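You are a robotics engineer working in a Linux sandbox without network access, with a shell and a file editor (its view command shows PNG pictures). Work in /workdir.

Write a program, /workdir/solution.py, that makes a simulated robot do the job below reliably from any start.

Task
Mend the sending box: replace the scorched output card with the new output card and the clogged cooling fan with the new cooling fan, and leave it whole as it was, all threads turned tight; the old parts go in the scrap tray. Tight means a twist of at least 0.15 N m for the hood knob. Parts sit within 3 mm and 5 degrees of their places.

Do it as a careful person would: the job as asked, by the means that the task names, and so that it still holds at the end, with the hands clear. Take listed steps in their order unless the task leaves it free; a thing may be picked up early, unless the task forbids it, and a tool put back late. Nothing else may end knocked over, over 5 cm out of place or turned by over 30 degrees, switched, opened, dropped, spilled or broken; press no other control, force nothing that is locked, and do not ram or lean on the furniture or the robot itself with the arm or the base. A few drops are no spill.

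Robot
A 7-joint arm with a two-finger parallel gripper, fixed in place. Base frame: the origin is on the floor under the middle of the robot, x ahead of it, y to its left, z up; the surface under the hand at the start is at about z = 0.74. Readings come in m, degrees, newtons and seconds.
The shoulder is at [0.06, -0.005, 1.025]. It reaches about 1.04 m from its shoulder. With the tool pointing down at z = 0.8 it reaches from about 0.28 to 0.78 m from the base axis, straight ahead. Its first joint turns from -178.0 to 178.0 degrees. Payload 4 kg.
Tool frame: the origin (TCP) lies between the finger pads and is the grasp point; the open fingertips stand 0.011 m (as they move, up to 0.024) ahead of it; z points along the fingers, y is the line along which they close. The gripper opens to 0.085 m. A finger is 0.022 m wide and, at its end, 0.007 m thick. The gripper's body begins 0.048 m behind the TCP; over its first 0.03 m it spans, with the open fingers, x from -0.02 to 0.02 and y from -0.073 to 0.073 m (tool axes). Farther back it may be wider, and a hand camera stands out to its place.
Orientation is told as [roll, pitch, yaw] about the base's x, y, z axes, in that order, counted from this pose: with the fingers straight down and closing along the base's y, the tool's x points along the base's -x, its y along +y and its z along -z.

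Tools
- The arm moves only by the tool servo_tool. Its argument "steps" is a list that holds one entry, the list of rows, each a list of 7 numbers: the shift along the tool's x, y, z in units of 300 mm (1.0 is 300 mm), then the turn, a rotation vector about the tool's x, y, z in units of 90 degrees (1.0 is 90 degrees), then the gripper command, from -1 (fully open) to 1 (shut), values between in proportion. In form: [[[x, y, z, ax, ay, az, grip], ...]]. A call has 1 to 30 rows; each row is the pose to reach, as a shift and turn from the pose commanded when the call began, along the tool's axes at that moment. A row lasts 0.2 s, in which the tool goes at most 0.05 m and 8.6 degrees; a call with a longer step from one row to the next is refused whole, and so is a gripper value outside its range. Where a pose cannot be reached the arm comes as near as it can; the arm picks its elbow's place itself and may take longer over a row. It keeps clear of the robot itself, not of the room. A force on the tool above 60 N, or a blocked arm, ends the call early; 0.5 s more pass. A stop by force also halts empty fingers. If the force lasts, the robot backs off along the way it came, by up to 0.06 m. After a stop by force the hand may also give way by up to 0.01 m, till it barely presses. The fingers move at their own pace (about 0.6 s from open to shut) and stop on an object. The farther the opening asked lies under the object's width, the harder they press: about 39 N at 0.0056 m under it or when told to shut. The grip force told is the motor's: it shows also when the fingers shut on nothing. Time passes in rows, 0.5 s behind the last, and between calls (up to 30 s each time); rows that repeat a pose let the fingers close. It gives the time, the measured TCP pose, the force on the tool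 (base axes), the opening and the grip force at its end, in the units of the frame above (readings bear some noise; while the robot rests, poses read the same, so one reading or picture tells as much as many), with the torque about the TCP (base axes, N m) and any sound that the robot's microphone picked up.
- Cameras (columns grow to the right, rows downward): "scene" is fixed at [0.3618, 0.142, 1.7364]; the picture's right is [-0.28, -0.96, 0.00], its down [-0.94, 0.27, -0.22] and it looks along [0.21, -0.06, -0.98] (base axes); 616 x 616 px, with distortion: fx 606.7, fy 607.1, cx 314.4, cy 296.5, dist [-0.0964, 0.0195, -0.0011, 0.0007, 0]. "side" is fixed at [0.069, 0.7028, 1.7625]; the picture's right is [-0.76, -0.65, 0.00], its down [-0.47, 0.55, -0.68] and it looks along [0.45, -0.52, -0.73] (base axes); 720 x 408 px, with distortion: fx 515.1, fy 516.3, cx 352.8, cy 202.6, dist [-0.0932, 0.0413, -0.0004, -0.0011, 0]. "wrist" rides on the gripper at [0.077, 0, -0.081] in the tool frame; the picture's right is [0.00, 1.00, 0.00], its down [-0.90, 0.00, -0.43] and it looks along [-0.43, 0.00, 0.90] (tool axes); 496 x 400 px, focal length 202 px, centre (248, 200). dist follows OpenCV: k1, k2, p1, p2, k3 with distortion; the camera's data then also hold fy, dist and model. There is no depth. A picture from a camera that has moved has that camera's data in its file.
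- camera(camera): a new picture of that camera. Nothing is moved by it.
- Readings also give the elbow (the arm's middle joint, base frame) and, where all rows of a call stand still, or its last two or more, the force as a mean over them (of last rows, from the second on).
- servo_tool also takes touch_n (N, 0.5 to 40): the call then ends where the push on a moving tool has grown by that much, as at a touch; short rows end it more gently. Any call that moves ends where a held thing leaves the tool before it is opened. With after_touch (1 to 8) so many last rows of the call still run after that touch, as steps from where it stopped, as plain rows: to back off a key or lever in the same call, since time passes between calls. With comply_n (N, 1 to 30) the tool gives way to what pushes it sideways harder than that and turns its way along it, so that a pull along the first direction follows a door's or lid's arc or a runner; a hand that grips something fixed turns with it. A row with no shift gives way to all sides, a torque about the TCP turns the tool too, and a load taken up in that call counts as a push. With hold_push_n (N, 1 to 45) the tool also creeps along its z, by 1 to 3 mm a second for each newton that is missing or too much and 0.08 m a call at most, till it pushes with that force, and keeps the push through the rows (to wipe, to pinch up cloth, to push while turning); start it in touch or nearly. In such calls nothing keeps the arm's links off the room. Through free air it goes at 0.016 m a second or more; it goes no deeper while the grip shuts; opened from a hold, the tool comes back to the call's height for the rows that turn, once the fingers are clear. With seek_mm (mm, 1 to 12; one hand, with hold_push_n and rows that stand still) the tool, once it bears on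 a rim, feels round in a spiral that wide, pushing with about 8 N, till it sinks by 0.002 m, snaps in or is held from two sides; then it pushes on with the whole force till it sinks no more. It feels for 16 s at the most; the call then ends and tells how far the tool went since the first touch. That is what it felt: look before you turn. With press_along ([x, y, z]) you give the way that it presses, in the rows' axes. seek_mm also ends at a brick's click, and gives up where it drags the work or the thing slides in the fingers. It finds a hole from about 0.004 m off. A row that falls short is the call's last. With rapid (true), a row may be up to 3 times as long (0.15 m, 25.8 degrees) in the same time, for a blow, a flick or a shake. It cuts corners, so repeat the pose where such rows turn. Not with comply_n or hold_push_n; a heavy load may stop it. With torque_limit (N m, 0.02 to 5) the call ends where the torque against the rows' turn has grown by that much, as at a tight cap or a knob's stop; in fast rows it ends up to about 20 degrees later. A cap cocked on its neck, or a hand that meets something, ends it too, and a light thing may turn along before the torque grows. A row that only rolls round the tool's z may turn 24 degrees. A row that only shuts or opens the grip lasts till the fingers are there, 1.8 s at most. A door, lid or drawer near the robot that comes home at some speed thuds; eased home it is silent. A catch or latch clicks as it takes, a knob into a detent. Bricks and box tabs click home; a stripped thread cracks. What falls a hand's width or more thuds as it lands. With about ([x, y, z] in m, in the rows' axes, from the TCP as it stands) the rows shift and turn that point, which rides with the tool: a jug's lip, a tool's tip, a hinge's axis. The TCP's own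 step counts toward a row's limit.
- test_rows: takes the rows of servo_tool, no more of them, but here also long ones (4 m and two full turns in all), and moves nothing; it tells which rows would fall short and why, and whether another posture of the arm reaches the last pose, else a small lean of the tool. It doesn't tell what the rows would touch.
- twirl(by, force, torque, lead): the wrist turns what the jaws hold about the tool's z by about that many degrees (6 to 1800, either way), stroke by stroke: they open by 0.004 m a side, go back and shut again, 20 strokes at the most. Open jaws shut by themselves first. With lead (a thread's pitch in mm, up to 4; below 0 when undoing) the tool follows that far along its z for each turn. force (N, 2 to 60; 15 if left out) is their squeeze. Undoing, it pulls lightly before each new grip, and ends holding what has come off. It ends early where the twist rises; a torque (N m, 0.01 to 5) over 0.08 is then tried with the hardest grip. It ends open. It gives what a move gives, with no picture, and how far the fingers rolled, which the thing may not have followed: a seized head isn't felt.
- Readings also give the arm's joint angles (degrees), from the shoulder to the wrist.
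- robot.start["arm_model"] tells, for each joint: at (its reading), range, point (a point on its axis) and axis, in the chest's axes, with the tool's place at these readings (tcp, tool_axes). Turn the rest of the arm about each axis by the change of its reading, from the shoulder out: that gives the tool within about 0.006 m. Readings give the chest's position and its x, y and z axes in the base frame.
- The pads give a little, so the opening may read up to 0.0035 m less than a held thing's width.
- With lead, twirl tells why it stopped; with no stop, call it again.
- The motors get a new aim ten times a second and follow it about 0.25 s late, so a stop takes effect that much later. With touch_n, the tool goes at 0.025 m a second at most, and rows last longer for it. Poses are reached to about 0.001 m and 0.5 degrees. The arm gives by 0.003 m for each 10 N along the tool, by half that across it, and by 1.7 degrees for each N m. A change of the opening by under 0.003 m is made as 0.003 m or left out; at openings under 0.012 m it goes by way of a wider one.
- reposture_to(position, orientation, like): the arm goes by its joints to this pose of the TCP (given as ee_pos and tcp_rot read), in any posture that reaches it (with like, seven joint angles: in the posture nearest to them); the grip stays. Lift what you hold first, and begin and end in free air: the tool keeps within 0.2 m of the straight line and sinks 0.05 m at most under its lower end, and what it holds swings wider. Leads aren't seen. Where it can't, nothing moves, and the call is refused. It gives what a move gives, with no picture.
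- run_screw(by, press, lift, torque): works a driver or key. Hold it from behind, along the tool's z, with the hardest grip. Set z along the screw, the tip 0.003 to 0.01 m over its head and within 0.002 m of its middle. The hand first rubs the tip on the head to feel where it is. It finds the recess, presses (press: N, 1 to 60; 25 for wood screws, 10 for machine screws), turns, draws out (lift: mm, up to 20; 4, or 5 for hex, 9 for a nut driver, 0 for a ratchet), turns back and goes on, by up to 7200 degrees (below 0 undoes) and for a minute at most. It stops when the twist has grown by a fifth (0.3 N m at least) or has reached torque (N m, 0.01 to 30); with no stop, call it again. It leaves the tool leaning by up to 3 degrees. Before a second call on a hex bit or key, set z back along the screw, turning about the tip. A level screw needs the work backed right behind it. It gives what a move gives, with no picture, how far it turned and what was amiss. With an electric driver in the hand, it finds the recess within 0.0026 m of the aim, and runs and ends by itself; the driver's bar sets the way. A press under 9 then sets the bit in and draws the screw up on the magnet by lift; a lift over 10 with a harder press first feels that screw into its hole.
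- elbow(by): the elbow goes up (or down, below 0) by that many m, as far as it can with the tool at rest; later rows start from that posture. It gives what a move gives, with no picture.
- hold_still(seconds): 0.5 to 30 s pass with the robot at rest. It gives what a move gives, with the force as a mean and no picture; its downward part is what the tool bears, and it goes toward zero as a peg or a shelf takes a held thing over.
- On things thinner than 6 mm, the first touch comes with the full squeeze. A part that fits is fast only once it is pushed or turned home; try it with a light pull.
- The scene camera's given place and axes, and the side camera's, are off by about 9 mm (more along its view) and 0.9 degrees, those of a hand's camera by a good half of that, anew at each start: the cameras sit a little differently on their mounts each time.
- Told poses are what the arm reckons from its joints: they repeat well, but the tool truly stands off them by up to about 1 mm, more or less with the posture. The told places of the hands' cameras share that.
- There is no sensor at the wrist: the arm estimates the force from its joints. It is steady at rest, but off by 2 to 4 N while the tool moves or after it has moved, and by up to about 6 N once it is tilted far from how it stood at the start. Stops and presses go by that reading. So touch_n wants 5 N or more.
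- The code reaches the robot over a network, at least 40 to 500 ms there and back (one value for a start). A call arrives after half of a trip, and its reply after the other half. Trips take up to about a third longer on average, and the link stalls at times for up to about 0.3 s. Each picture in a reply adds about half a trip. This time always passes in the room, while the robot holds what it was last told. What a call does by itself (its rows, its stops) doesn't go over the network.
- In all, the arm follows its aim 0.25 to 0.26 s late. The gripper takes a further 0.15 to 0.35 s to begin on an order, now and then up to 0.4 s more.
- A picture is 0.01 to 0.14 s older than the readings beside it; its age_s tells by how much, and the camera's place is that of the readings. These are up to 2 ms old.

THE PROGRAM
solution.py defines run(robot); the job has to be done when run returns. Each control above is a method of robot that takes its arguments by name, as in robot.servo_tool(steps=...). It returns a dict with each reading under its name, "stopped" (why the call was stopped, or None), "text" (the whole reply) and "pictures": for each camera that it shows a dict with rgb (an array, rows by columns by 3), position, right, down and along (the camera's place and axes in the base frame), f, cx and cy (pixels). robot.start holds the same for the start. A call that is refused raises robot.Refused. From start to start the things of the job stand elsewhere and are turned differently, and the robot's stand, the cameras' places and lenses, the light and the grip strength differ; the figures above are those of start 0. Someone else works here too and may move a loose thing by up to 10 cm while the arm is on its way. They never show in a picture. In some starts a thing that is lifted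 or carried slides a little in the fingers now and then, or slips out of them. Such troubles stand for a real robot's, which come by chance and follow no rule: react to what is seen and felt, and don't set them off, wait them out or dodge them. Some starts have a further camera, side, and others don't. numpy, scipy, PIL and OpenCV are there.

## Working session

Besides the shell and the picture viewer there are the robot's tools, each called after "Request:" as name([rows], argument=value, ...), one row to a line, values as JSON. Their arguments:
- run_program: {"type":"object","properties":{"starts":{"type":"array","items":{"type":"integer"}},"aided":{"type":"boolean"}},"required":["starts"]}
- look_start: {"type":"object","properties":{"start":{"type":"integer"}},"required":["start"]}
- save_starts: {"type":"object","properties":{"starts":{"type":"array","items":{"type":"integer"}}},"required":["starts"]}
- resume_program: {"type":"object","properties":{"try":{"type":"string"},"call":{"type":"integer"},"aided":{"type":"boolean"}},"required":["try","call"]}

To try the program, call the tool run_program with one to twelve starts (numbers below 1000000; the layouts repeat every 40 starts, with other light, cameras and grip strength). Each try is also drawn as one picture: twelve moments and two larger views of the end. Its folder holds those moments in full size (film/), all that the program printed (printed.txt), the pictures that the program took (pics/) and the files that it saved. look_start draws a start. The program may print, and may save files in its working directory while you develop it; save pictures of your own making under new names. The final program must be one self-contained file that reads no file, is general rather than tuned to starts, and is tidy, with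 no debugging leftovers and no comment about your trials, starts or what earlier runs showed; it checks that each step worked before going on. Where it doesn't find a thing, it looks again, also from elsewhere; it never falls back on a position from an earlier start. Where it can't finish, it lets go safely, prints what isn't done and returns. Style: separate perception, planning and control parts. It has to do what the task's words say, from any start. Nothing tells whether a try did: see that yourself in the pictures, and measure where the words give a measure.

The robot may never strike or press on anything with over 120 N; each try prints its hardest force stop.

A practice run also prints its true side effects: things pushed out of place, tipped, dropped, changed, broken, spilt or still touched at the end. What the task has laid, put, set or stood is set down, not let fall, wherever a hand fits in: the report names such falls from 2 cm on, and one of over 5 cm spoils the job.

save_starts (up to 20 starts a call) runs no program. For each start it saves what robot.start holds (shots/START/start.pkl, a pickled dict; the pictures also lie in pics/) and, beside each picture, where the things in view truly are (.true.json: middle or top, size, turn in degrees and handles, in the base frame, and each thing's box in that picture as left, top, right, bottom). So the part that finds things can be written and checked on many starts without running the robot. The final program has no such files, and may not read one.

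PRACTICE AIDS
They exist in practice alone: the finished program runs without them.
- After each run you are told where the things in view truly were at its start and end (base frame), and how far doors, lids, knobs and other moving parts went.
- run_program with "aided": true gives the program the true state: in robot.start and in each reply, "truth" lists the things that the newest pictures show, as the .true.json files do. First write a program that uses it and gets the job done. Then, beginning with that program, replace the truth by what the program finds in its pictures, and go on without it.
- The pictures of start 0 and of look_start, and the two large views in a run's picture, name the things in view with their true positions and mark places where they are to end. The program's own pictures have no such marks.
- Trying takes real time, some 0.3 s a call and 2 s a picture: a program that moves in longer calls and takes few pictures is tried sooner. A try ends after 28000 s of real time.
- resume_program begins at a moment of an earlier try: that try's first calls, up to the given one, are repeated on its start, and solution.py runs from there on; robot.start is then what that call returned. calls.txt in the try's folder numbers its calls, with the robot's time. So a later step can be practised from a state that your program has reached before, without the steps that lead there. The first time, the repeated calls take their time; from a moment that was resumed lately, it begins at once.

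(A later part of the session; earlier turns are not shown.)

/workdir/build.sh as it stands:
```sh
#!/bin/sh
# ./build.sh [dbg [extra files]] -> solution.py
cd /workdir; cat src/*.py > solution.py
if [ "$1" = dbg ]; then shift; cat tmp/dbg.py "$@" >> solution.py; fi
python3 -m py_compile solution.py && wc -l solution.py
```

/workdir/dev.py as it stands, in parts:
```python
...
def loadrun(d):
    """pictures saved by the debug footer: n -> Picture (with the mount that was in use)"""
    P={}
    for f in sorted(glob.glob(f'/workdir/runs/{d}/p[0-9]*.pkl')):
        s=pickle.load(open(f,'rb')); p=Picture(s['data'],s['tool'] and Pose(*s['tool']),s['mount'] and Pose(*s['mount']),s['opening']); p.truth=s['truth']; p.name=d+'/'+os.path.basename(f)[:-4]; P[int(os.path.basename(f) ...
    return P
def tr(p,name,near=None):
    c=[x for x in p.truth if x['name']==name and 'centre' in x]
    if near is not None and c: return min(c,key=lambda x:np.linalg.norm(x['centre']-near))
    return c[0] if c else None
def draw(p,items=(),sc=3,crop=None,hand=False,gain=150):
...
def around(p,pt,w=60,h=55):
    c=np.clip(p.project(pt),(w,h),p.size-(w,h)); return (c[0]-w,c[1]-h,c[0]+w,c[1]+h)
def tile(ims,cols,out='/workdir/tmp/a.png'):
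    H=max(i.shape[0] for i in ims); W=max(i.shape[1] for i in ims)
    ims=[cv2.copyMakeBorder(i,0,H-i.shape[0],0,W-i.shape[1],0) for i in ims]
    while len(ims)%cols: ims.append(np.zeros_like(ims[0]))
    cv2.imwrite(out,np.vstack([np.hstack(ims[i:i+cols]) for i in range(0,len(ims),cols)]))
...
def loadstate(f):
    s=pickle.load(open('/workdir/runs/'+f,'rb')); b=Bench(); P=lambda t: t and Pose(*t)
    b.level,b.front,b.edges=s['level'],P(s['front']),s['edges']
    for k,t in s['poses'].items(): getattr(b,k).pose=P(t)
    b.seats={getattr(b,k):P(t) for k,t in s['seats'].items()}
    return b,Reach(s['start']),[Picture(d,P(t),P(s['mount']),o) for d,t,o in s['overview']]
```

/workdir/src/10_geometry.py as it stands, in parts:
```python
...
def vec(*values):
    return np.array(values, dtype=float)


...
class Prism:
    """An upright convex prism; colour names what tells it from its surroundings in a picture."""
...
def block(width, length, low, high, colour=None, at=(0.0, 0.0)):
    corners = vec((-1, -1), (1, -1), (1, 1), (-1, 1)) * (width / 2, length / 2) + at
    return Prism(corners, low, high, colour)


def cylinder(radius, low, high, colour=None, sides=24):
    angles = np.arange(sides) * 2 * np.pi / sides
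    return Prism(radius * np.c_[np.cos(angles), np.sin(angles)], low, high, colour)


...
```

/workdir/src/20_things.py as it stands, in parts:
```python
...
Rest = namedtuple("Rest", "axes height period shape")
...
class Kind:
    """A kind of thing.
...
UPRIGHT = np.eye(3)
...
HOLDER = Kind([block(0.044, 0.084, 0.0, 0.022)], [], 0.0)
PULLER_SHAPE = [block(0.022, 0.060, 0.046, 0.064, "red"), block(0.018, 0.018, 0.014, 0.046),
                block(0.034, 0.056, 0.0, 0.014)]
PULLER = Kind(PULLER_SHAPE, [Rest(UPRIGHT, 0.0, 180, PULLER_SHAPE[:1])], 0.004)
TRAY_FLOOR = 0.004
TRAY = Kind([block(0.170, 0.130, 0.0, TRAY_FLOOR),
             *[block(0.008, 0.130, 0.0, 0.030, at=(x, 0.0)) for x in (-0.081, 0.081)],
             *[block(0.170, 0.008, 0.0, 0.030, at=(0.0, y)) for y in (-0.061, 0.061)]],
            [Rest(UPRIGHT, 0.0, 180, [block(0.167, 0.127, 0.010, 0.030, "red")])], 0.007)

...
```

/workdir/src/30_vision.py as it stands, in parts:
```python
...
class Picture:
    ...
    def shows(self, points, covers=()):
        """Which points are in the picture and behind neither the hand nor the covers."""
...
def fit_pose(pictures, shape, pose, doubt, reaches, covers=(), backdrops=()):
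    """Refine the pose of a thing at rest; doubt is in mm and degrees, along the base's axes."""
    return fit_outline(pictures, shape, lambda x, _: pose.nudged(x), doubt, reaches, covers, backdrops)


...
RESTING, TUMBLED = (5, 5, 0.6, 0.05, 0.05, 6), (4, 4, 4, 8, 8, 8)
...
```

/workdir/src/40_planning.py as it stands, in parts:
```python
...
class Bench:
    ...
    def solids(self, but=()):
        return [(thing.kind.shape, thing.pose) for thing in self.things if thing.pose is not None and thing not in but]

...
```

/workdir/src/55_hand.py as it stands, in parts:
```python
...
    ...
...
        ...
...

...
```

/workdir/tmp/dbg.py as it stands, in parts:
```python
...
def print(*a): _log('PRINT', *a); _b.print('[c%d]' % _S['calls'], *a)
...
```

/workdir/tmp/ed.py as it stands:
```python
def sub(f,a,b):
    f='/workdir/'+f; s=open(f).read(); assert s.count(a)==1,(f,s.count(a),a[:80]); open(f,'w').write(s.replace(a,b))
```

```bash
            local = other.pose.to_local(points * (1, 1, 0) + UP * other.pose.p[2])
            gap = np.min([part.distance(local * (1, 1, 0) + UP * part.centre[2]) for part in other.kind.shape], axis=0)
            gap = gap.reshape(len(spots), -1).min(axis=1)
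            wanted = 0.014 if large and other is bench.tray else 0.045
            cost += 60 * ramp(gap, wanted, 0.008) + 1000 * (gap < 0.008)
    return [(cost[i], spots[i]) for i in np.argsort(cost)[:4] if cost[i] < 400]


def lays_on(thing, spots, yaws):
    """Goals for a thing to be set down on one of the spots, each a (dislike, point)."""
    goals = []
    for (cost, spot), (dislike, axes), yaw in itertools.product(spots, thing.kind.lays, yaws):
        pose = Pose(spot, about_z(yaw) @ axes)
        goals.append((cost + dislike, pose.raised(spot[2] - corners_of(thing.kind.shape, pose)[:, 2].min())))
    return goals


def tray_places(bench, thing):
    """Goals in the scrap tray, away from its walls and from what lies in it."""
    others = [other.pose.p for other in bench.things if other not in (thing, bench.tray) and other.pose is not None]
    spots = bench.tray.pose.to_world([(x, 0, TRAY_FLOOR) for x in (-0.038, 0.0, 0.038)])
    crowding = [sum(100 * ramp(np.linalg.norm((spot - other)[:2]), 0.075, 0.03) for other in others) for spot in spots]
    return lays_on(thing, list(zip(crowding + vec(0, 30, 0), spots)), bench.tray.pose.yaw + np.arange(0, 360, 90))


'''
open('/workdir/'+P,'w').write(s)

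C='src/50_control.py'
sub(C,'''    def set_opening(self''','''    def seek(self, push):
        """Press down and feel round in a spiral until the held thing finds its hole."""
        self.follow([self.aim] * 2, hold_push_n=push, seek_mm=5, press_along=[*map(float, self.aim.R.T @ -UP)])
        self._forget_aim()

    def press(self, force, sound):
        """Press down step by step until the sound is heard or the force is reached; then ease off."""
        for _ in range(14):
            self.follow([self.aim.raised(-0.002)] * 2)
            if self.heard(sound) or self.force[2] > force:
                break
        heard = self.heard(sound)
        self.follow([self.aim.raised(min(self.GIVE * max(self.force[2] - 4, 0), 0.015))] * 2)
        return heard

    def set_opening(self''')
E
./py tmp/e1.py
cat > src/55_hand.py <<'E'
class Hand:
    """Moves about over the bench, takes things and sets them down."""

    def __init__(self, arm, reach, bench):
        self.arm, self.reach, self.bench = arm, reach, bench
        self.thing = None       # what is held
        self.held = None        # its pose in the tool frame
        self.hold = None        # the hold that the fingers are in, until they are drawn off

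    def _points(self, opening):
        """Points in the tool frame all over the hand, as it is and at this opening, and over its load."""
        widths = {int(np.clip(round(1000 * width), 0, 85)) for width in (self.arm.reply["width"], opening)}
        points = [hand_points(width)[::2] for width in widths]
        if self.thing:
            points += [self.held.to_world(part.skin(0.006)) for part in self.thing.kind.shape]
        return np.vstack(points)

    def go(self, goal, opening=FULL_OPENING, clear=False):
        """Take the tool to a pose, raised till it is clear if so asked, by a route that is clear of everything."""
        arm = self.arm
        points = self._points(arm.reply["width"] if self.thing else opening)
        goal = self.reach.nearest(goal)
        if clear:
            goal = raised_clear(self.bench, self.reach, goal, points)
        if not self.thing:
            arm.opening = opening
        arm.travel(plan_route(self.bench, self.reach, arm.aim, goal, points, 0.025 if self.thing else 0.04, arm.roll))

    def slide(self, goal, step):
        """Take the tool straight to a pose, or as near as is in reach."""
        self.arm.travel([self.reach.nearest(pose) for pose in self.arm.line_to(goal, step)])

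    def lift(self, height, step=0.004):
        self.slide(self.arm.aim.raised(height), step)

    def close_in(self, thing, tool, hold):
        """From above, bring the open fingers round a thing."""
        arm, self.hold = self.arm, hold
        self.slide(tool.ahead(-0.03), 0.01)
        if arm.feel(tool, step=0.004, force=8) and arm.pose.gap(tool)[0] > 0.002:
            raise Trouble(f"the fingers met something on their way to the {thing.name}")
        arm.move(tool)

    def grip(self, thing, pose):
        """Shut the fingers on a thing at this pose; the pads centre it and square it to the closing line."""
        if not self.arm.close_on(self.hold.width):
            self.bench.lose(thing, pose)
            raise Trouble(f"the fingers did not close on the {thing.name}")
        held = self.arm.pose.inverse() @ pose
        closing = held.R @ toward(self.hold.across)
        square = turn(np.degrees(np.cross(closing, vec(0, np.sign(closing[1]), 0))))
        self.thing, self.held = thing, Pose(held.p * (1, 0, 1), square @ held.R)
        self.bench.lose(thing, pose)

    def tool_for(self, pose):
        """The tool's pose that puts the held thing at this pose."""
        return pose @ self.held.inverse()

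    def height_over(self, pose):
        return (self.arm.pose @ self.held).p[2] - pose.p[2]

    def choose(self, goals):
        """The best of the goals for the present grip."""
        choice = plan_set_down(self.bench, self.reach, self.thing, self.held.inverse(), self.hold, goals)
        if choice is None:
            raise Trouble(f"the {self.thing.name} sits too awkwardly in the fingers")
        return choice[1]

    def lower(self, goal):
        """Lower the held thing until it bears on something. Returns whether that was about at the goal."""
        self.go(self.tool_for(goal.raised(0.035)))
        if self.arm.feel(self.tool_for(goal.raised(-0.016))) and self.height_over(goal) < 0.018:
            return True
        self.lift(0.03)
        return False

    def let_go(self):
        """Open the fingers and draw them off."""
        arm = self.arm
        arm.set_opening(open_width(self.hold))
        if self.thing:
            self.thing.pose = arm.pose @ self.held
        self.thing = self.hold = None
        self.slide(arm.aim.ahead(-APPROACH), 0.008)

    def note_drop(self):
        if self.thing:
            self.bench.lose(self.thing, self.arm.pose @ self.held)
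            self.thing = None


def believable(sighting):
    return sighting is not None and sighting.score > 0.35 and sighting.support > 0.55


def nearest_alike(pose, former, turns):
    """Of the poses that look the same, the one that is turned least from the former."""
    return min((pose @ Pose(R=symmetry) for symmetry in turns), key=lambda other: other.gap(former)[1])


class Lookout:
    """Takes the hand's camera round and keeps what is believed about the bench up to date."""

    def __init__(self, hand):
        self.hand, self.arm, self.reach, self.bench = hand, hand.arm, hand.reach, hand.bench
        self.survey = []        # pictures of the whole work area
        self.views = {}         # for each loose thing: its last sighting and the pictures of it

    def look_from(self, poses):
        pictures = []
        if self.arm.aim.gap(poses[-1])[1] < self.arm.aim.gap(poses[0])[1]:
            poses = poses[::-1]
        for pose in poses:
            self.hand.go(pose, clear=True)
            pictures.append(self.arm.look())
        return pictures

    def overview(self, shift=(0.0, 0.0)):
        """Pictures of the whole work area from high up."""
        front = self.bench.front
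        stations = ((-0.13, 0.17, 150), (-0.07, 0.02, 215), (-0.13, -0.20, 160))
        return self.look_from([hand_pose(front.to_world((x + shift[0], y + shift[1], 0.27)), front.yaw + yaw)
                               for x, y, yaw in stations])

    def _load(self, picture):
        """The held thing as a cover in a picture."""
        return [(self.hand.thing.kind.shape, picture.tool @ self.hand.held)] if self.hand.thing else []

    # ---- the box

    def discover_box(self, cameras):
        """Find the closed box, and by it the bench's level and the hand camera's true place."""
        arm, reach, bench = self.arm, self.reach, self.bench
        doubt, sighting = (8, 8, 8, 1, 1, 6), None
        for camera in cameras:
            if not believable(sighting):
                sighting = search(CLOSED_BOX, [arm.look(camera)], disc(vec(0.55, 0, bench.level), 0.55, 0.008), doubt=doubt)
        if not believable(sighting):
            bearing = wrap(reach.bearing(arm.pose.p) + 40, 120)
            self.hand.go(hand_pose(reach.shoulder + 0.4 * toward(bearing) + UP * 0.05, bearing + 180))
            raise Trouble("the box is not in sight")
        centre = bench.under(sighting.pose).p
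        bearing = reach.bearing(centre)
        swings = (-120, -40, 40, 120) if arm.roll < 0 else (120, 40, -40, -120)
        poses = view_poses(reach, centre, swings, 0.18)
        poses += [hand_pose(centre + UP * 0.17, bearing + 180 + swings[-1] * 0.75, lean_toward(bearing + side, 24))
                  for side in (-75, 75)]
        pictures = [self.look_from([pose])[0] for pose in poses]
        sighting = search(CLOSED_BOX, pictures[:1], disc(centre, 0.14, CLOSED_BOX.grain), doubt=doubt)
        if not believable(sighting):
            raise Trouble("the box is not where it seemed to be")
        mount, fit = calibrate(pictures, bench.under(sighting.pose))
        if fit.support < 0.75:
            raise Trouble("the views of the box do not agree")
        arm.mount, bench.level, self.survey = mount, fit.pose.p[2], pictures[:4]
        bench.front = standing(fit.pose.p, bearing + wrap(fit.pose.yaw - bearing, 180))
        bench.place_box(bench.front)
        bench.seat(bench.hood, HOOD_SEAT)
        bench.seat(bench.knob, KNOB_SEAT)

    def measure_box(self, pictures):
        """Bring the box's pose up to date. Returns whether it was near where it was believed."""
        bench = self.bench
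        shape, covers = BOX_SHAPE, [(thing.kind.shape, thing.pose) for thing in bench.seats]
        if bench.hood in bench.seats:
            shape, covers = [part for part in CLOSED_SHAPE if part.colour != "yellow"], []
        fit = fit_pose(pictures, shape, bench.box.pose, (3, 3, 0.3, 0.1, 0.1, 2), (8, 4, 2, 2),
                       covers + self._load(pictures[-1]))
        if fit.support > 0.6:
            bench.place_box(bench.under(fit.pose))
        return fit.support > 0.6

    def find_box(self):
        """Look for the box where it was, and round about if it has been moved. Returns the pictures."""
        bench = self.bench
        kind, turns = (CLOSED_BOX, HALF_TURNS) if bench.hood in bench.seats else (BOX, [UPRIGHT])
        for height in (0.17, 0.26):
            pictures = self.look_from(view_poses(self.reach, bench.box.pose.p, height=height))
            if self.measure_box(pictures):
                return pictures
            sighting = search(kind, pictures, disc(bench.box.pose.p, 0.15, kind.grain))
            if believable(sighting):
                bench.place_box(nearest_alike(bench.under(sighting.pose), bench.box.pose, turns))
                if self.measure_box(pictures):
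                    return pictures
        raise Trouble("the box is not to be seen")

    def check_seated(self, thing):
        """Look whether a part that was fitted is in its place."""
        pictures = self.find_box()
        sighting = Evidence(pictures, thing.kind.shape[:1], self.bench.solids([thing])).sighting(
            thing.pose, (2, 2, 3, 2, 2, 2), thing.kind.grain)
        if sighting.support < 0.35 or sighting.support > 0.7 and sighting.pose.gap(thing.pose)[0] > 0.004:
            self.bench.lose(thing, thing.pose)
            raise Trouble(f"the {thing.name} does not sit in its place")

    # ---- loose things

    def seek(self, thing, pictures, centre, radius, tumbled=True):
        """The best sighting of a thing within a radius."""
        bench, kind = self.bench, thing.kind

        def ground(step):
            points = disc(centre * (1, 1, 0) + UP * bench.level, radius, step)
            return points[bench.on_bench(points)]

        others = bench.solids([thing])
        sightings = [search(kind, pictures, ground(kind.grain), others)]
        if tumbled and kind.holds:
            places = np.vstack([ground(2 * kind.grain) + UP * height for height in np.arange(0.004, 0.11, 2 * kind.grain)])
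            guesses = [pose for pose in (thing.pose, thing.last) if pose is not None]
            sightings.append(search_tumbled(kind, pictures, places, bench.level - 0.001, others, guesses))
        return max(sightings, key=merit)

    def accept(self, thing, sighting, pictures):
        """Believe a sighting; a thing that looks alike both ways round keeps the way it had."""
        bench, former = self.bench, thing.pose or thing.last
        thing.pose, self.views[thing] = sighting.pose, (sighting, pictures)
        if thing is bench.hood:
            thing.pose = nearest_alike(thing.pose, former, HALF_TURNS)
        if thing is bench.knob:
            thing.pose = knob_the_right_way(pictures, thing.pose)
        if sighting.shape is CARD_OVER_HOLDER:
            bench.holder.pose = bench.under(thing.pose)

    def inspect(self, thing, earlier=()):
        """Look closely where a thing is believed to be. Returns whether it is there."""
        large = thing.kind.shape[0].half.max() > 0.05
        pictures = [*earlier, *self.look_from(close_views(self.reach, thing, 0.15 if large else 0.10))]
        sighting = self.seek(thing, pictures, thing.pose.p, 0.03, tumbled=False)
        if earlier or merit(sighting) < 1.4:
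            sighting = self.seek(thing, pictures, thing.pose.p, 0.03)
        if believable(sighting):
            self.accept(thing, sighting, pictures)
        else:
            self.bench.lose(thing, thing.pose)
        return believable(sighting)

    def find(self, thing):
        """Look closely at a loose thing; if it is not where it was believed, look round there, then all over."""
        if thing.pose is not None and self.inspect(thing):
            return
        for shift in ([None] if thing.last else []) + [(0, 0), (0.05, 0.07), (-0.04, -0.07)]:
            if shift is None:
                centre, radius = self.bench.under(thing.last).p, 0.22
                height = 0.28 if thing is self.bench.hood else 0.17
                pictures = self.look_from(view_poses(self.reach, centre, (-110, -35, 35, 110), height))
            else:
                centre, radius, pictures = self.bench.front.p, 0.5, self.overview(shift)
            if self.bench.hood.pose is not None:
                self.measure_box(pictures)
            sighting = self.seek(thing, pictures, centre, radius)
            if merit(sighting) > 0.6:
                self.accept(thing, sighting, pictures)
                if self.inspect(thing, pictures):
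                    return
        raise GiveUp(f"the {thing.name} is not to be found")

    def locate(self, thing):
        if thing in self.bench.seats:
            self.find_box()
        else:
            self.find(thing)

    def confirm(self, thing):
        """One more look from where the hand is. Returns whether the thing is about where it was believed."""
        former, picture = thing.pose, self.arm.look()
        if thing in self.bench.seats:
            seen = self.measure_box([picture])
            thing.pose = nearest_alike(thing.pose, former, thing.kind.turns)
            return seen
        sighting, views = self.views[thing]
        others = self.bench.solids([thing]) + self._load(picture)
        alone, jointly = (fit_pose(pictures, sighting.shape, former, np.minimum(sighting.doubt, 1), (3, 2, 2), others,
                                   lookalikes(others, sighting.shape[0].colour))
                          for pictures in ([picture], [*views, picture]))
        seen = alone.support > 0.5 or alone.count < 8
        if seen:
            thing.pose = jointly.pose
        return seen

    # ---- the held thing

    def check_grip(self, picture, widely=False):
        """Refit how the held thing sits in the fingers. Returns whether the picture shows that well."""
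        hand = self.hand
        fit = pose_in_hand(hand.thing.kind, picture, hand.held, self.bench.solids(), widely)
        sure = fit.count >= 12 and fit.support > (0.55 if widely else 0.72)
        if sure:
            hand.held = fit.pose
        return sure

    def measure_grip(self, spot):
        """Hold the thing over a spot of bare bench to see how it sits in the fingers."""
        self.hand.go(hand_pose(spot + UP * 0.09, yaw_and_lean(self.arm.aim)[0]))
        return self.check_grip(self.arm.look(), widely=True)


E
cat > src/60_job.py <<'E'
# ======================================================================
# The job
# ======================================================================

class Job:
    """The steps of the repair. Each begins with an empty hand and may be begun again after a Trouble."""

    TIGHT = 0.3     # N m
    ATTEMPTS = 6

    def __init__(self, robot):
        self.robot, self.arm, self.reach, self.bench = robot, Arm(robot), Reach(robot.start), Bench()
        self.hand = Hand(self.arm, self.reach, self.bench)
        self.lookout = Lookout(self.hand)
        self.slot = None        # the seat of the scorched card
        bench = self.bench
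        self.steps = [("find the box", lambda: self.lookout.discover_box(sorted(robot.start["pictures"]))),
                      ("find the tray and the spare parts", self.find_parts),
                      ("take off the hood knob", self.take_off_knob),
                      ("take off the hood", self.take_off_hood),
                      ("tell the scorched card from the sound one", self.inspect_inside),
                      ("put the scorched card in the scrap tray", lambda: self.scrap(bench.old_card)),
                      ("fit the new card", lambda: self.fit_part(bench.new_card, self.slot, self.push_card_home)),
                      ("put the clogged fan in the scrap tray", lambda: self.scrap(bench.old_fan)),
                      ("fit the new fan", lambda: self.fit_part(bench.new_fan, FAN_SOCKET, self.sink_fan)),
                      ("put the hood back", self.fit_hood),
                      ("screw the hood knob on tight", self.fit_knob)]

    def work(self):
        while self.steps:
            self.persist(*self.steps[0])
            self.steps.pop(0)

    def persist(self, name, step):
        for _ in range(self.ATTEMPTS):
            try:
                self.empty_hand()
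                return step()
            except Trouble as trouble:
                print(f"{name}: {trouble}")
                if isinstance(trouble, Dropped):
                    self.hand.note_drop()
        raise GiveUp(f"could not {name}")

    def finish(self):
        """Set down what is still held and draw the hand clear."""
        self.persist("draw the hand clear", lambda: self.hand.go(self.arm.aim.at_height(self.bench.level + 0.28)))

    # ---- taking things and putting them by

    def free_spots(self, thing):
        """Free places for a thing: the hood in front of the tray, others in front of the box."""
        bench, front = self.bench, self.bench.front
        wish = front.to_world((-0.13, -0.02, 0))
        if thing is bench.hood:
            wish = bench.under(bench.tray.pose).p - 0.16 * front.R[:, 0]
        spots = free_spots(bench, self.reach, thing, self.lookout.survey, wish)
        if not spots:
            raise GiveUp(f"there is no free place for the {thing.name}")
        return spots

    def parking(self, thing, spots=4):
        yaws = np.arange(0, 360, 180 if thing is self.bench.hood else 45)
        return lays_on(thing, self.free_spots(thing)[:spots], self.bench.front.yaw + yaws)

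    def park(self, goals):
        """Set the held thing down on the bench."""
        goal = self.hand.choose(goals)
        if not self.hand.lower(goal):
            self.bench.blocked.append(goal.p)
            raise Trouble(f"the place for the {self.hand.thing.name} is not free")
        self.hand.let_go()

    def empty_hand(self):
        if self.hand.thing:
            self.park(self.parking(self.hand.thing))
        elif self.hand.hold:
            self.hand.let_go()

    def reach_for(self, thing, move):
        """Bring the open fingers round a thing, with a last look on the way."""
        thing.pose = move.pose
        self.hand.go(move.tool.ahead(-APPROACH), open_width(move.hold))
        if not self.lookout.confirm(thing):
            raise Trouble(f"the {thing.name} is no longer where it was")
        self.hand.close_in(thing, thing.pose @ move.pose.inverse() @ move.tool, move.hold)

    def take(self, thing, move):
        self.reach_for(thing, move)
        self.hand.grip(thing, thing.pose)
        self.hand.lift(0.028, 0.003)

    def pick_up(self, thing, goals, firmly=False):
        """Take a thing just seen such that it can go to one of the goals, setting it down on the way if need be."""
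        bench, reach = self.bench, self.reach
        for _ in range(3):
            move = plan_move(bench, reach, thing, thing.pose, goals, firmly)
            if move:
                return self.take(thing, move)
            stations = rate_stations(bench, reach, thing, self.parking(thing, spots=1), goals, firmly)
            move = plan_move(bench, reach, thing, thing.pose, stations)
            if move is None:
                break
            self.take(thing, move)
            self.park(stations)
            self.lookout.find(thing)
        raise Trouble(f"there is no way to grip the {thing.name}")

    def put_aside(self, thing):
        """See to it that a thing stands free on the bench."""
        self.lookout.locate(thing)
        if thing in self.bench.seats or not self.bench.stands_free(thing):
            self.pick_up(thing, self.parking(thing))
            self.park(self.parking(thing))

    # ---- opening the box

    def find_parts(self):
        lookout, bench = self.lookout, self.bench
        lookout.survey += lookout.overview()
        edges = [bench_edge(lookout.survey, bench.front.p, bench.front.yaw + side + np.arange(-3, 4)) for side in (90, 180)]
        bench.edges = [edge for edge in edges if edge]
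        for thing in (bench.tray, bench.puller, bench.new_card, bench.new_fan):
            sighting = lookout.seek(thing, lookout.survey, bench.front.p, 0.42, tumbled=False)
            if sighting and sighting.score > 0.4:
                lookout.accept(thing, sighting, lookout.survey)
        for thing in (bench.tray, bench.new_card, bench.new_fan):
            if thing.pose is None:
                lookout.find(thing)

    def take_off_knob(self):
        hand, arm, bench, knob = self.hand, self.arm, self.bench, self.bench.knob
        if knob not in bench.seats:
            return self.put_aside(knob)
        if not self.lookout.confirm(knob):
            self.lookout.find_box()
        move = plan_move(bench, self.reach, knob, knob.pose, [(0, knob.pose)], firmly=True)
        if move is None:
            raise GiveUp("the hood knob is out of reach")
        self.reach_for(knob, move)
        for _ in range(8):
            arm.twirl(by=-1800, lead=-1.0)
            if arm.stopped:
                break
        if "still held" not in arm.stopped:
            if "nothing" in arm.stopped:
                bench.lose(knob, knob.pose)
            raise Trouble("the knob has not come off into the fingers: " + arm.stopped)
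        hand.grip(knob, arm.pose @ move.tool.inverse() @ move.pose)
        hand.lift(0.025)
        self.park(self.parking(knob))

    def take_off_hood(self):
        self.put_aside(self.bench.hood)

    def inspect_inside(self):
        bench = self.bench
        pictures = self.lookout.look_from(view_poses(self.reach, bench.box.pose.to_world((0.03, 0, 0)), (-25, 25), 0.15))
        sighting = search(BOX, pictures, disc(bench.box.pose.p, 0.12, BOX.grain))
        if not believable(sighting):
            raise Trouble("the open box is not to be seen")
        if sighting.pose.gap(bench.box.pose)[1] > 90:
            bench.hood.pose = bench.hood.pose @ Pose(R=about_z(180))
        bench.place_box(bench.under(sighting.pose))
        blueness = [card_blueness(pictures, bench.box.pose @ slot) for slot in CARD_SLOTS]
        if not abs(blueness[0] - blueness[1]) > 0.2:
            raise Trouble("the two cards look alike")
        self.slot, other = (CARD_SLOTS[i] for i in np.argsort(blueness))
        for thing, seat in ((bench.old_card, self.slot), (bench.sound_card, other), (bench.old_fan, FAN_SOCKET)):
            bench.seat(thing, seat)

    # ---- swapping the parts

    def scrap(self, thing):
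        hand, lookout, bench = self.hand, self.lookout, self.bench
        lookout.locate(thing)
        if bench.in_tray(thing):
            return
        self.pick_up(thing, tray_places(bench, thing))
        hand.go(hand.tool_for(hand.choose(tray_places(bench, thing))), clear=True)
        if not lookout.confirm(bench.tray):
            lookout.find(bench.tray)
        if not hand.lower(hand.choose(tray_places(bench, thing))):
            lookout.find(bench.tray)
            raise Trouble(f"the {thing.name} did not come down on the tray's floor")
        hand.let_go()
        lookout.find(thing)
        if not bench.in_tray(thing):
            raise Trouble(f"the {thing.name} has not stayed in the tray")

    def seat_goals(self, seat, turns):
        return [(0, self.bench.box.pose @ seat @ Pose(R=turned)) for turned in turns]

    def fetch(self, thing, seat, turns):
        """Take a thing for fitting. Returns its seat, turned as suits the grip."""
        self.lookout.find(thing)
        self.pick_up(thing, self.seat_goals(seat, turns), firmly=True)
        return self.bench.box.pose.inverse() @ self.hand.choose(self.seat_goals(seat, turns))

    def over(self, seat, height):
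        """The tool's pose that holds the thing so high over a seat."""
        return self.hand.tool_for((self.bench.box.pose @ seat).raised(height))

    def height_over(self, seat):
        return self.hand.height_over(self.bench.box.pose @ seat)

    def hover(self, seat, height):
        """Bring the held thing over its seat and measure the box from there. Returns the picture."""
        for _ in range(2):
            if self.arm.aim.gap(self.over(seat, height))[0] < 0.04:
                self.hand.slide(self.over(seat, height), 0.006)
            else:
                self.hand.go(self.over(seat, height))
            picture = self.arm.look()
            if self.lookout.measure_box([picture]):
                return picture
            self.lookout.find_box()
        raise Trouble("the box does not show well from over it")

    def fit_part(self, thing, seat, insert):
        hand, lookout = self.hand, self.lookout
        seat = self.fetch(thing, seat, HALF_TURNS)
        for attempt in range(4):
            if attempt or not lookout.check_grip(self.hover(seat, 0.045)):
                lookout.measure_grip(self.free_spots(thing)[0][1])
                hand.choose(self.seat_goals(seat, [UPRIGHT]))
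            self.hover(seat, 0.02)
            hand.slide(self.over(seat, 0.017), 0.004)
            if insert(seat):
                hand.let_go()
                self.bench.seat(thing, seat)
                return lookout.check_seated(thing)
            print(f"The {thing.name} did not go in.")
            hand.lift(0.025, 0.003)
        raise Trouble(f"the {thing.name} does not go in with this grip")

    def push_card_home(self, seat):
        arm = self.arm
        arm.feel(self.over(seat, -0.004), 0.001)
        if self.height_over(seat) > 0.0065 and self.hand.hold.across == 0:
            arm.seek(push=20)
        return arm.heard("snap") or self.height_over(seat) < 0.011 and arm.press(40, "snap")

    def sink_fan(self, seat):
        self.arm.feel(self.over(seat, -0.008))
        if self.height_over(seat) > 0.005:
            self.arm.seek(push=8)
        return self.height_over(seat) < 0.005

    # ---- closing the box

    def fit_hood(self):
        hand, arm, bench = self.hand, self.arm, self.bench
        if bench.hood.pose is not None:
            self.lookout.find_box()
        seat = self.fetch(bench.hood, HOOD_SEAT, [UPRIGHT])
        hand.go(self.over(seat, 0.105))
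        for _ in range(2):
            self.lookout.check_grip(arm.look(), widely=True)
            hand.slide(self.over(seat, 0.105), 0.01)
            arm.feel(self.over(seat, -0.006), 0.004, force=8)
            if 0.003 < self.height_over(seat) < 0.03:
                arm.seek(push=10)
            if abs(self.height_over(seat)) < 0.003:
                hand.let_go()
                bench.seat(bench.hood, seat)
                return self.lookout.check_seated(bench.hood)
            hand.lift(0.105 - self.height_over(seat), 0.008)
        raise Trouble("the hood did not go down over the post")

    def start_knob(self, seat):
        """Slide the held knob onto the post. A touch on the hood's bar tells how high it sits in the fingers."""
        hand, arm = self.hand, self.arm
        beside = seat.shifted(vec(0, 0.032, 0))
        hand.slide(self.over(beside, 0.022), 0.008)
        if not arm.feel(self.over(beside, -0.008), 0.001, force=5):
            return False
        hand.held = arm.pose.inverse() @ (arm.pose @ hand.held).raised(-self.height_over(seat))
        hand.slide(self.over(beside, 0.016), 0.004)
        self.hover(seat, 0.016)
        hand.slide(self.over(seat, 0.014), 0.004)
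        arm.feel(self.over(seat, 0.0), 0.001, force=5)
        if self.height_over(seat) > 0.008:
            arm.seek(push=8)
        return 0.003 < self.height_over(seat) < 0.008

    def fit_knob(self):
        hand, arm, bench, knob = self.hand, self.arm, self.bench, self.bench.knob
        if knob in bench.seats:
            self.take_off_knob()
        seat = self.fetch(knob, KNOB_SEAT, KNOB.turns[::3])
        held = hand.held
        self.lookout.check_grip(self.hover(seat, 0.03), widely=True)
        if hand.held.gap(held)[1] > 8 or abs(hand.held.p[0] - held.p[0]) > 0.004:
            raise Trouble("the knob has slid in the fingers")
        hand.held = held
        if not self.start_knob(seat):
            hand.lift(0.02)
            raise Trouble("the knob did not slide onto the post")
        hand.thing, tight = None, 0
        bench.seat(knob, seat)
        for _ in range(8):
            arm.twirl(by=1800, lead=1.0, torque=self.TIGHT)
            tight += "rose to the torque" in arm.stopped
            if tight == 2 or "nothing" in arm.stopped:
                break
        down = self.height_over(seat) < 0.003
        hand.let_go()
        self.lookout.check_seated(knob)
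        if not (tight and down):
            raise Trouble("the knob is not tight")


def run(robot):
    job = Job(robot)
    try:
        job.work()
    except (GiveUp, robot.Refused) as reason:
        print(f"Giving up: {reason}. Not done: " + "; ".join(name for name, _ in job.steps) + ".")
    else:
        print("The box is mended.")
    try:
        job.finish()
    except (GiveUp, robot.Refused) as reason:
        print(f"Giving up: {reason}.")
E
cat > tmp/e1.py <<'E'
from ed import sub
sub('src/40_planning.py','''    def place_box(self, pose):''','''    def under(self, pose):
        """The upright pose on the bench under a pose."""
        return standing(pose.p, pose.yaw).at_height(self.level)

    def place_box(self, pose):''')
D='tmp/dbg.py'
sub(D,"""' across %d yaw %.0f lean %s goal %s' % (r.hold.across, *yaw_and_lean(r.tool), _P(r.goal))))""","""' hold %d dislike %.0f yaw %.0f lean %s' % (t.kind.holds.index(r.hold), r.dislike, *yaw_and_lean(r.tool))))
_wrap('search_tumbled', lambda r, k, *a: _kind(k) + (' None' if r is None else ' %s score %.2f supp %.2f' % (_P(r.pose), r.score, r.support)))
_ho = Hand.height_over
def _height_over(self, pose):
    r = _ho(self, pose); s = (r and round(r * 1e3, 1), _S['calls'])
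    if s != _S.get('ho'): _log('    height_over', s[0], 'off', pose.to_local((self.arm.pose @ self.held).p)[:2] * 1e3)
    _S['ho'] = s; return r
Hand.height_over = _height_over""")
sub(D,"""    if who != 'search': _log(""","""    if who == 'sighting': who = _sys._getframe(2).f_code.co_name
    if who not in ('search', '<listcomp>', '<genexpr>') or _sys._getframe(2).f_code.co_name == 'confirm': _log(""")
sub(D,"""t = _time.time(); r = fn(*a, **k); _log('   ', name, show(r, *a), '%.1fs' % (_time.time() - t)); return r""",
"""t = _time.time(); r = fn(*a, **k)
        if not (name == 'plan_move' and _sys._getframe(1).f_code.co_name in ('rate_stations', '<listcomp>')): _log('   ', name, show(r, *a), '%.1fs' % (_time.time() - t))
        return r""")
sub(D,"for p in job.overview])","for p in job.lookout.survey])")
sub(D,"    job.overview = [Picture(d, P(t), job.arm.mount, o) for d, t, o in s['overview']]","""    job.lookout.survey = [Picture(d, P(t), job.arm.mount, o) for d, t, o in s['overview']]
    if b.tray.pose: job.lookout.views[b.tray] = (Sighting(b.tray.pose, TRAY.rests[0].shape, RESTING, 1, 1), job.lookout.survey)""")
sub(D,"('follow', 'travel', '<lambda>',","('follow', 'travel', 'slide', 'persist', '<lambda>',")
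E
./py tmp/e1.py; ./build.sh dbg; ./py -m pyflakes solution.py 2>&1 | head
cat > tmp/t1.py <<'E'
from dev import *
b,r,ov=loadstate('016_start1/state_c119.pkl')
t=time.time(); m=plan_move(b,r,b.new_fan,b.new_fan.pose,[(0,b.box.pose@FAN_SOCKET@Pose(R=t)) for t in HALF_TURNS],True); print(m.dislike,m.hold,yaw_and_lean(m.tool),time.time()-t)
b,r,ov=loadstate('016_start1/state_c56.pkl')
for th in (b.old_card,b.old_fan):
    t=time.time(); g=tray_places(b,th); m=plan_move(b,r,th,th.pose,g); print(m.dislike,m.hold,yaw_and_lean(m.tool),time.time()-t)
    c=plan_set_down(b,r,th,m.pose.inverse()@m.tool,m.hold,g); print(c[0],b.tray.pose.to_local(c[1].p),c[1].tilt,c[1].yaw)
for th in (b.knob,b.new_fan,b.new_card):
    t=time.time(); print([(round(c),b.front.to_local(p).round(3)) for c,p in free_spots(b,r,th,ov,b.front.to_world((-.13,-.02,0)))][:2],time.time()-t)
for th in (b.tray,b.puller,b.new_card,b.new_fan):
    t=time.time(); sup=disc(b.front.p,.42,th.kind.grain); s=search(th.kind,ov,sup[b.on_bench(sup)],b.solids([th])); print(th.name,s.pose.gap(th.pose),s.score,s.support,time.time()-t)
E
./py tmp/t1.py
```

```text
1968 solution.py
python3.13: No module named pyflakes
12.620976017624647 Hold(across=0, width=0.05, room=0.008, pivot=0.012, depths=(10,), leans=(-50, -40, -30, -20, -10, 0, 10, 20, 30, 40, 50), cost=0, firm=True) (162.37376792909035, array([-3.014, -9.488])) 0.16734790802001953
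29.36850681271182 Hold(across=0, width=0.008, room=0.009, pivot=0.0145, depths=(6,), leans=(-20, -10, 0, 10, 20), cost=0, firm=True) (-90.59815369158437, array([ 0., -0.])) 0.40590691566467285
27.756107097954906 [0.038 0.    0.025] 24.99999999999999 89.69846461214723
2.118654995994804 Hold(across=0, width=0.05, room=0.008, pivot=0.012, depths=(10,), leans=(-50, -40, -30, -20, -10, 0, 10, 20, 30, 40, 50), cost=0, firm=True) (89.40184630841563, array([ 0., -0.])) 0.10098004341125488
0.35805445926057355 [0.038 0.    0.029] 0.0 89.69846461214723
[(0, array([-0.13, -0.02,  0.  ])), (4, array([-0.13 , -0.008,  0.   ]))] 0.4249269962310791
[(15, array([-0.143,  0.03 ,  0.   ])), (17, array([-0.156,  0.03 ,  0.   ]))] 0.47283291816711426
[(17, array([-0.143,  0.03 ,  0.   ])), (18, array([-0.156,  0.03 ,  0.   ]))] 0.43243408203125
scrap tray (0.0057091660591425866, 0.2810400241891438) 0.9994115293510755 0.5069860279441117 1.3823604583740234
module puller (0.005197110548710558, 0.00888866852858378) 0.6761146013995688 0.3333333333333333 1.1259262561798096
new card (0.002350571843111597, 0.17256861450633207) 0.6637741900010989 0.8481012658227848 10.942072629928589
new fan (1.0563128642534342e-05, 0.01839371886660618) 0.7779158348749255 0.9098039215686274 3.310739517211914
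```

```bash
cd /workdir && cat > tmp/v1.py <<'E'
from dev import *
from scipy.optimize import minimize
P=loadrun('016_start1'); b,r,ov=loadstate('016_start1/state_c56.pkl')
pics=ov+[P[k] for k in (15,16,17,18) ]
t=[tr(p,'scrap tray') for p in P.values() if p.truth and tr(p,'scrap tray')][0]; print(t, b.tray.pose.p)
ims=[draw(p,[(TRAY.rests[0].shape,b.tray.pose)],sc=2,crop=around(p,b.tray.pose.p,120,100)) for p in pics if p.shows(b.tray.pose.p[None])[0]]
tile(ims[:8],4)
E
./py tmp/v1.py
```

```text
{'name': 'scrap tray', 'centre': [0.63, -0.205, 0.755], 'size': [0.13, 0.17, 0.03], 'yaw': -90.0, 'tilt': 0, 'foot_top_z': [0.74, 0.77]} [ 0.627 -0.204  0.739]
```

View /workdir/tmp/a.png

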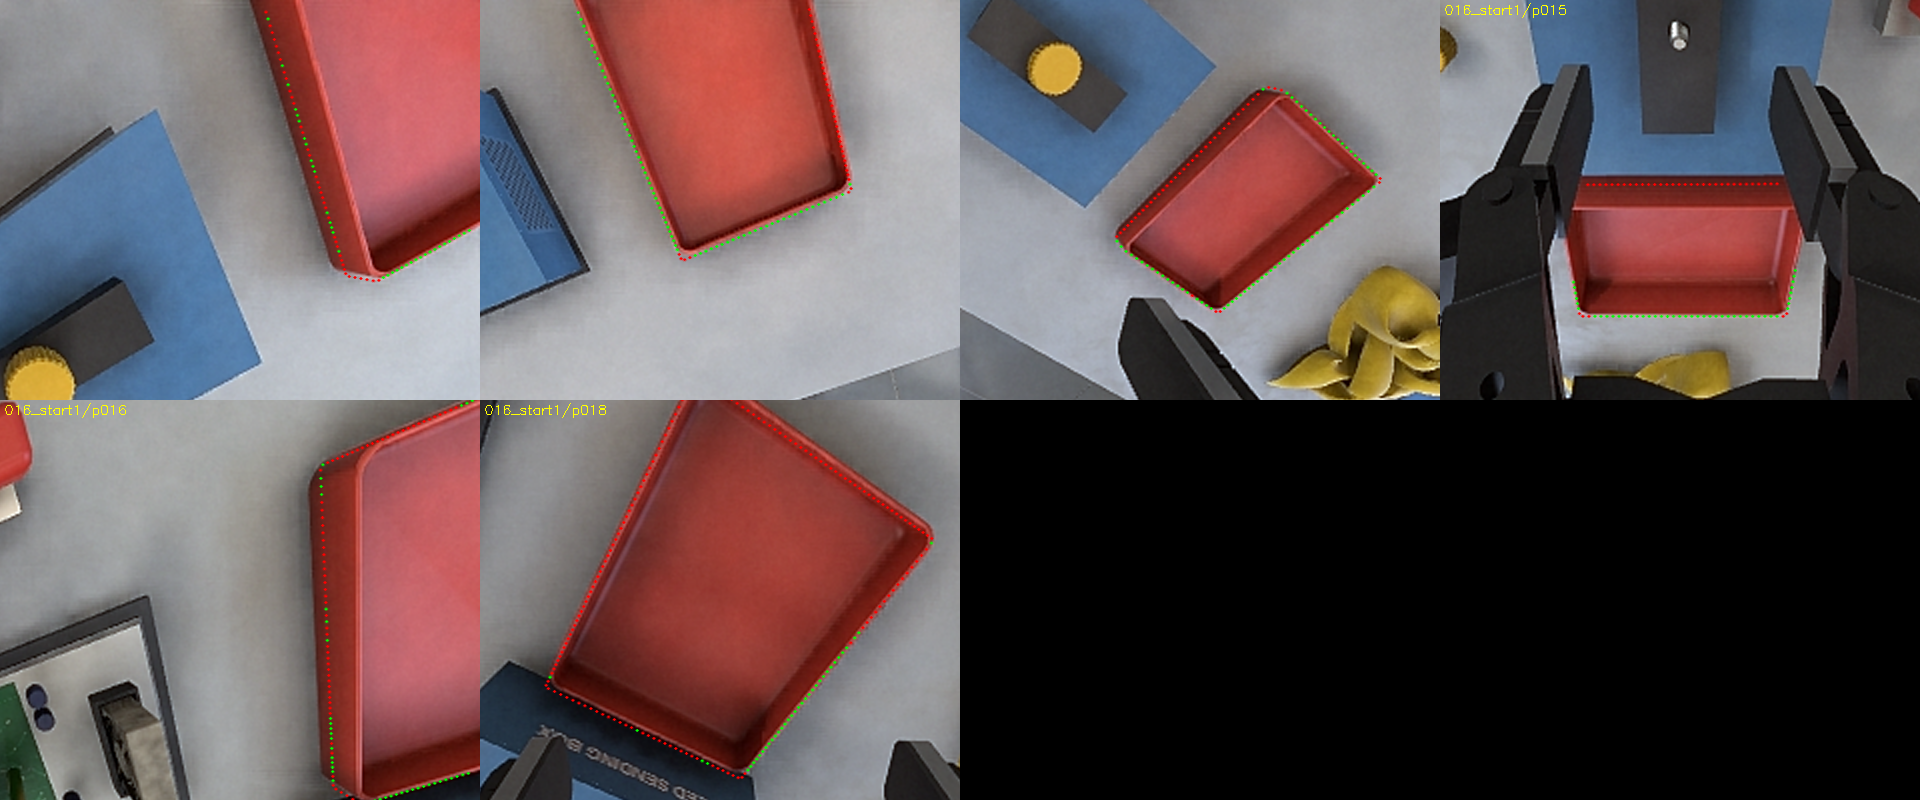

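```bash
cd /workdir && cat > tmp/v1.py <<'E'
from dev import *
sets=[]
for d,st in (('016_start1','state_c56'),('016_start2','state_c55'),('016_start5','state_c55')):
    P=loadrun(d); b,r,ov=loadstate(f'{d}/{st}.pkl'); sets.append((ov+[P[k] for k in (16,17,18,19)],b))
def rounded(w,l,lo,hi,c):
    x,y=w/2,l/2
    return Prism([(-x+c,-y),(x-c,-y),(x,-y+c),(x,y-c),(x-c,y),(-x+c,y),(-x,y-c),(-x,-y+c)],lo,hi,'red')
for name,x0 in (('tray',[.169,.129,.002,.030,.005]),('puller',[.020,.060,.046,.064,.003])):
    def f(x):
        return np.mean([fit_pose(pics,[rounded(*x)],getattr(b,name).pose,RESTING,(8,4,2,2),b.solids([getattr(b,name)])).support for pics,b in sets])
    x=np.array(x0); best=f(x)
    for step in (.002,.001,.001):
        for i in range(5):
            for s in (1,-1):
                y=x.copy(); y[i]+=s*step
                if y[4]<=0.0005: continue
                v=f(y)
                if v>best: x,best=y,v; break
    print(name,x,best)
E
./py tmp/v1.py
```

```text
tray [0.169 0.13  0.004 0.03  0.007] 0.9271223605848546
puller [0.018 0.059 0.049 0.062 0.003] 0.8903163670416477
```

```bash
cd /workdir && cat > tmp/e1.py <<'E'
from ed import sub
sub('src/10_geometry.py','''def cylinder(''','''def rounded_block(width, length, low, high, radius, colour):
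    x, y = width / 2, length / 2
    half = vec((radius - x, -y), (x - radius, -y), (x, radius - y), (x, y - radius))
    return Prism(np.r_[half, -half], low, high, colour)


def cylinder(''')
T='src/20_things.py'
sub(T,'''PULLER_SHAPE = [block(0.022, 0.060, 0.046, 0.064, "red"), block(0.018, 0.018, 0.014, 0.046),
                block(0.034, 0.056, 0.0, 0.014)]
PULLER = Kind(PULLER_SHAPE, [Rest(UPRIGHT, 0.0, 180, PULLER_SHAPE[:1])], 0.004)''',
'''PULLER = Kind([block(0.022, 0.061, 0.046, 0.065), block(0.018, 0.018, 0.014, 0.046), block(0.034, 0.056, 0.0, 0.014)],
              [Rest(UPRIGHT, 0.0, 180, [rounded_block(0.018, 0.059, 0.049, 0.062, 0.003, "red")])], 0.004)''')
sub(T,'[block(0.167, 0.127, 0.010, 0.030, "red")]','[rounded_block(0.169, 0.130, 0.004, 0.030, 0.007, "red")]')
H='src/55_hand.py'
sub(H,'''    def seek(self, thing, pictures, centre, radius, tumbled=True):
        """The best sighting of a thing within a radius."""''','''    def seek(self, thing, pictures, centre, radius, tumbled=True, rests=None):
        """The best sighting of a thing within a radius."""''')
sub(H,'ground(kind.grain), others)]','ground(kind.grain), others, rests)]')
sub('src/60_job.py','bench.front.p, 0.42, tumbled=False)','bench.front.p, 0.42, tumbled=False, rests=thing.kind.rests[:1])')
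E
./py tmp/e1.py; ./build.sh dbg; ./py tmp/t1.py | tail -4
```

```text
1973 solution.py
scrap tray (0.0020613531174992115, 0.17909851502907378) 1.0 0.92 1.5346364974975586
module puller (0.0022798084992914133, 179.91841327994175) 0.891027373330724 0.9017094017094017 1.1216979026794434
new card (0.002350571843111597, 0.17256861450633207) 0.6637741900010989 0.8481012658227848 10.476538181304932
new fan (1.0563128642534342e-05, 0.01839371886660618) 0.7779158348749255 0.9098039215686274 3.121511459350586
```

Request:
run_program(starts=[1,5], aided=true)

```text
start 1: the program ran to its end; ended at 559 s after 190 calls; force stops 0; side effects: sender knob is still touched; picture: runs/024_start1/film.png
truly, at the start (base frame, m): cooling fan middle [0.74, 0.087, 0.765], turned 163.0 degrees; sending box hood middle [0.625, 0.03, 0.787], turned -90.0 degrees; output card middle [0.708, 0.222, 0.766], turned -108.0 degrees; hood knob middle [0.625, 0.03, 0.835], turned -90.0 degrees; scrap tray top [0.63, -0.205, 0.744], turned -90.0 degrees; scrap tray middle [0.63, -0.205, 0.755], turned -90.0 degrees; sending box middle [0.625, 0.03, 0.788], turned -90.0 degrees; module puller middle [0.76, 0.01, 0.772], turned 180.0 degrees; cloth middle [0.612, -0.471, 0.762], its own corners [[0.505, -0.424, 0.745], [0.555, -0.495, 0.741], [0.656, -0.557, 0.741], [0.617, -0.411, 0.742]], 23% lying open
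truly, at the end (base frame, m): cooling fan middle [0.625, -0.032, 0.78], turned 90.0 degrees; sending box hood middle [0.625, 0.031, 0.787], turned -90.0 degrees; output card middle [0.599, 0.077, 0.779], turned -91.0 degrees; hood knob middle [0.626, 0.031, 0.866], turned 90.0 degrees; scorched output card middle [0.666, -0.209, 0.747], turned 179.0 degrees; clogged cooling fan middle [0.589, -0.205, 0.769], turned 0.0 degrees; scrap tray top [0.63, -0.205, 0.744], turned -90.0 degrees; sending box middle [0.625, 0.031, 0.788], turned -90.0 degrees; module puller middle [0.76, 0.01, 0.772], turned 180.0 degrees; spares holder middle [0.708, 0.222, 0.751], turned -109.0 degrees; scrap tray middle [0.63, -0.205, 0.755], turned -90.0 degrees; sending box leaflet middle [0.935, -0.004, 0.873], turned -80.0 degrees
[c190] screw the hood knob on tight: the knob has slid in the fingers
[c190] screw the hood knob on tight: the hood knob sits too awkwardly in the fingers
[c190] screw the hood knob on tight: the hood knob sits too awkwardly in the fingers
[c190] screw the hood knob on tight: the hood knob sits too awkwardly in the fingers
[c190] screw the hood knob on tight: the hood knob sits too awkwardly in the fingers
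[c190] screw the hood knob on tight: the hood knob sits too awkwardly in the fingers
[c190] Giving up: could not screw the hood knob on tight. Not done: screw the hood knob on tight.
[c190] draw the hand clear: the hood knob sits too awkwardly in the fingers
[c190] draw the hand clear: the hood knob sits too awkwardly in the fingers
[c190] draw the hand clear: the hood knob sits too awkwardly in the fingers
[c190] draw the hand clear: the hood knob sits too awkwardly in the fingers
[c190] draw the hand clear: the hood knob sits too awkwardly in the fingers
[c190] draw the hand clear: the hood knob sits too awkwardly in the fingers
[c190] Giving up: could not draw the hand clear.

start 5: the program ran to its end; ended at 662 s after 189 calls; force stops 0; side effects: sender knob is still touched; picture: runs/024_start5/film.png
truly, at the start (base frame, m): cooling fan middle [0.617, 0.221, 0.765], turned -119.0 degrees; sending box hood middle [0.675, -0.07, 0.787], turned -90.0 degrees; output card middle [0.792, 0.17, 0.766], turned -73.0 degrees; hood knob middle [0.675, -0.07, 0.835], turned -90.0 degrees; scrap tray top [0.68, -0.305, 0.744], turned -90.0 degrees; scrap tray middle [0.68, -0.305, 0.755], turned -90.0 degrees; sending box middle [0.675, -0.07, 0.788], turned -90.0 degrees; cloth middle [0.662, -0.57, 0.762], its own corners [[0.556, -0.524, 0.745], [0.606, -0.594, 0.741], [0.706, -0.657, 0.741], [0.667, -0.511, 0.742]], 23% lying open
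truly, at the end (base frame, m): cooling fan middle [0.675, -0.132, 0.78], turned 91.0 degrees; sending box hood middle [0.675, -0.07, 0.787], turned -89.0 degrees; output card middle [0.648, -0.024, 0.779], turned -90.0 degrees; hood knob middle [0.675, -0.07, 0.866], turned -77.0 degrees; scorched output card middle [0.72, -0.309, 0.747], turned 0.0 degrees; clogged cooling fan middle [0.643, -0.305, 0.769], turned 0.0 degrees; scrap tray top [0.68, -0.305, 0.744], turned -90.0 degrees; sending box middle [0.674, -0.07, 0.788], turned -90.0 degrees; module puller middle [0.81, -0.09, 0.772], turned 180.0 degrees; scrap tray middle [0.68, -0.305, 0.755], turned -90.0 degrees; spares holder middle [0.791, 0.17, 0.751], turned -73.0 degrees; sending box leaflet middle [0.975, -0.154, 0.873], turned -90.0 degrees
[c189] screw the hood knob on tight: the knob has slid in the fingers
[c189] screw the hood knob on tight: the hood knob sits too awkwardly in the fingers
[c189] screw the hood knob on tight: the hood knob sits too awkwardly in the fingers
[c189] screw the hood knob on tight: the hood knob sits too awkwardly in the fingers
[c189] screw the hood knob on tight: the hood knob sits too awkwardly in the fingers
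[c189] screw the hood knob on tight: the hood knob sits too awkwardly in the fingers
[c189] Giving up: could not screw the hood knob on tight. Not done: screw the hood knob on tight.
[c189] draw the hand clear: the hood knob sits too awkwardly in the fingers
[c189] draw the hand clear: the hood knob sits too awkwardly in the fingers
[c189] draw the hand clear: the hood knob sits too awkwardly in the fingers
[c189] draw the hand clear: the hood knob sits too awkwardly in the fingers
[c189] draw the hand clear: the hood knob sits too awkwardly in the fingers
[c189] draw the hand clear: the hood knob sits too awkwardly in the fingers
[c189] Giving up: could not draw the hand clear.
```

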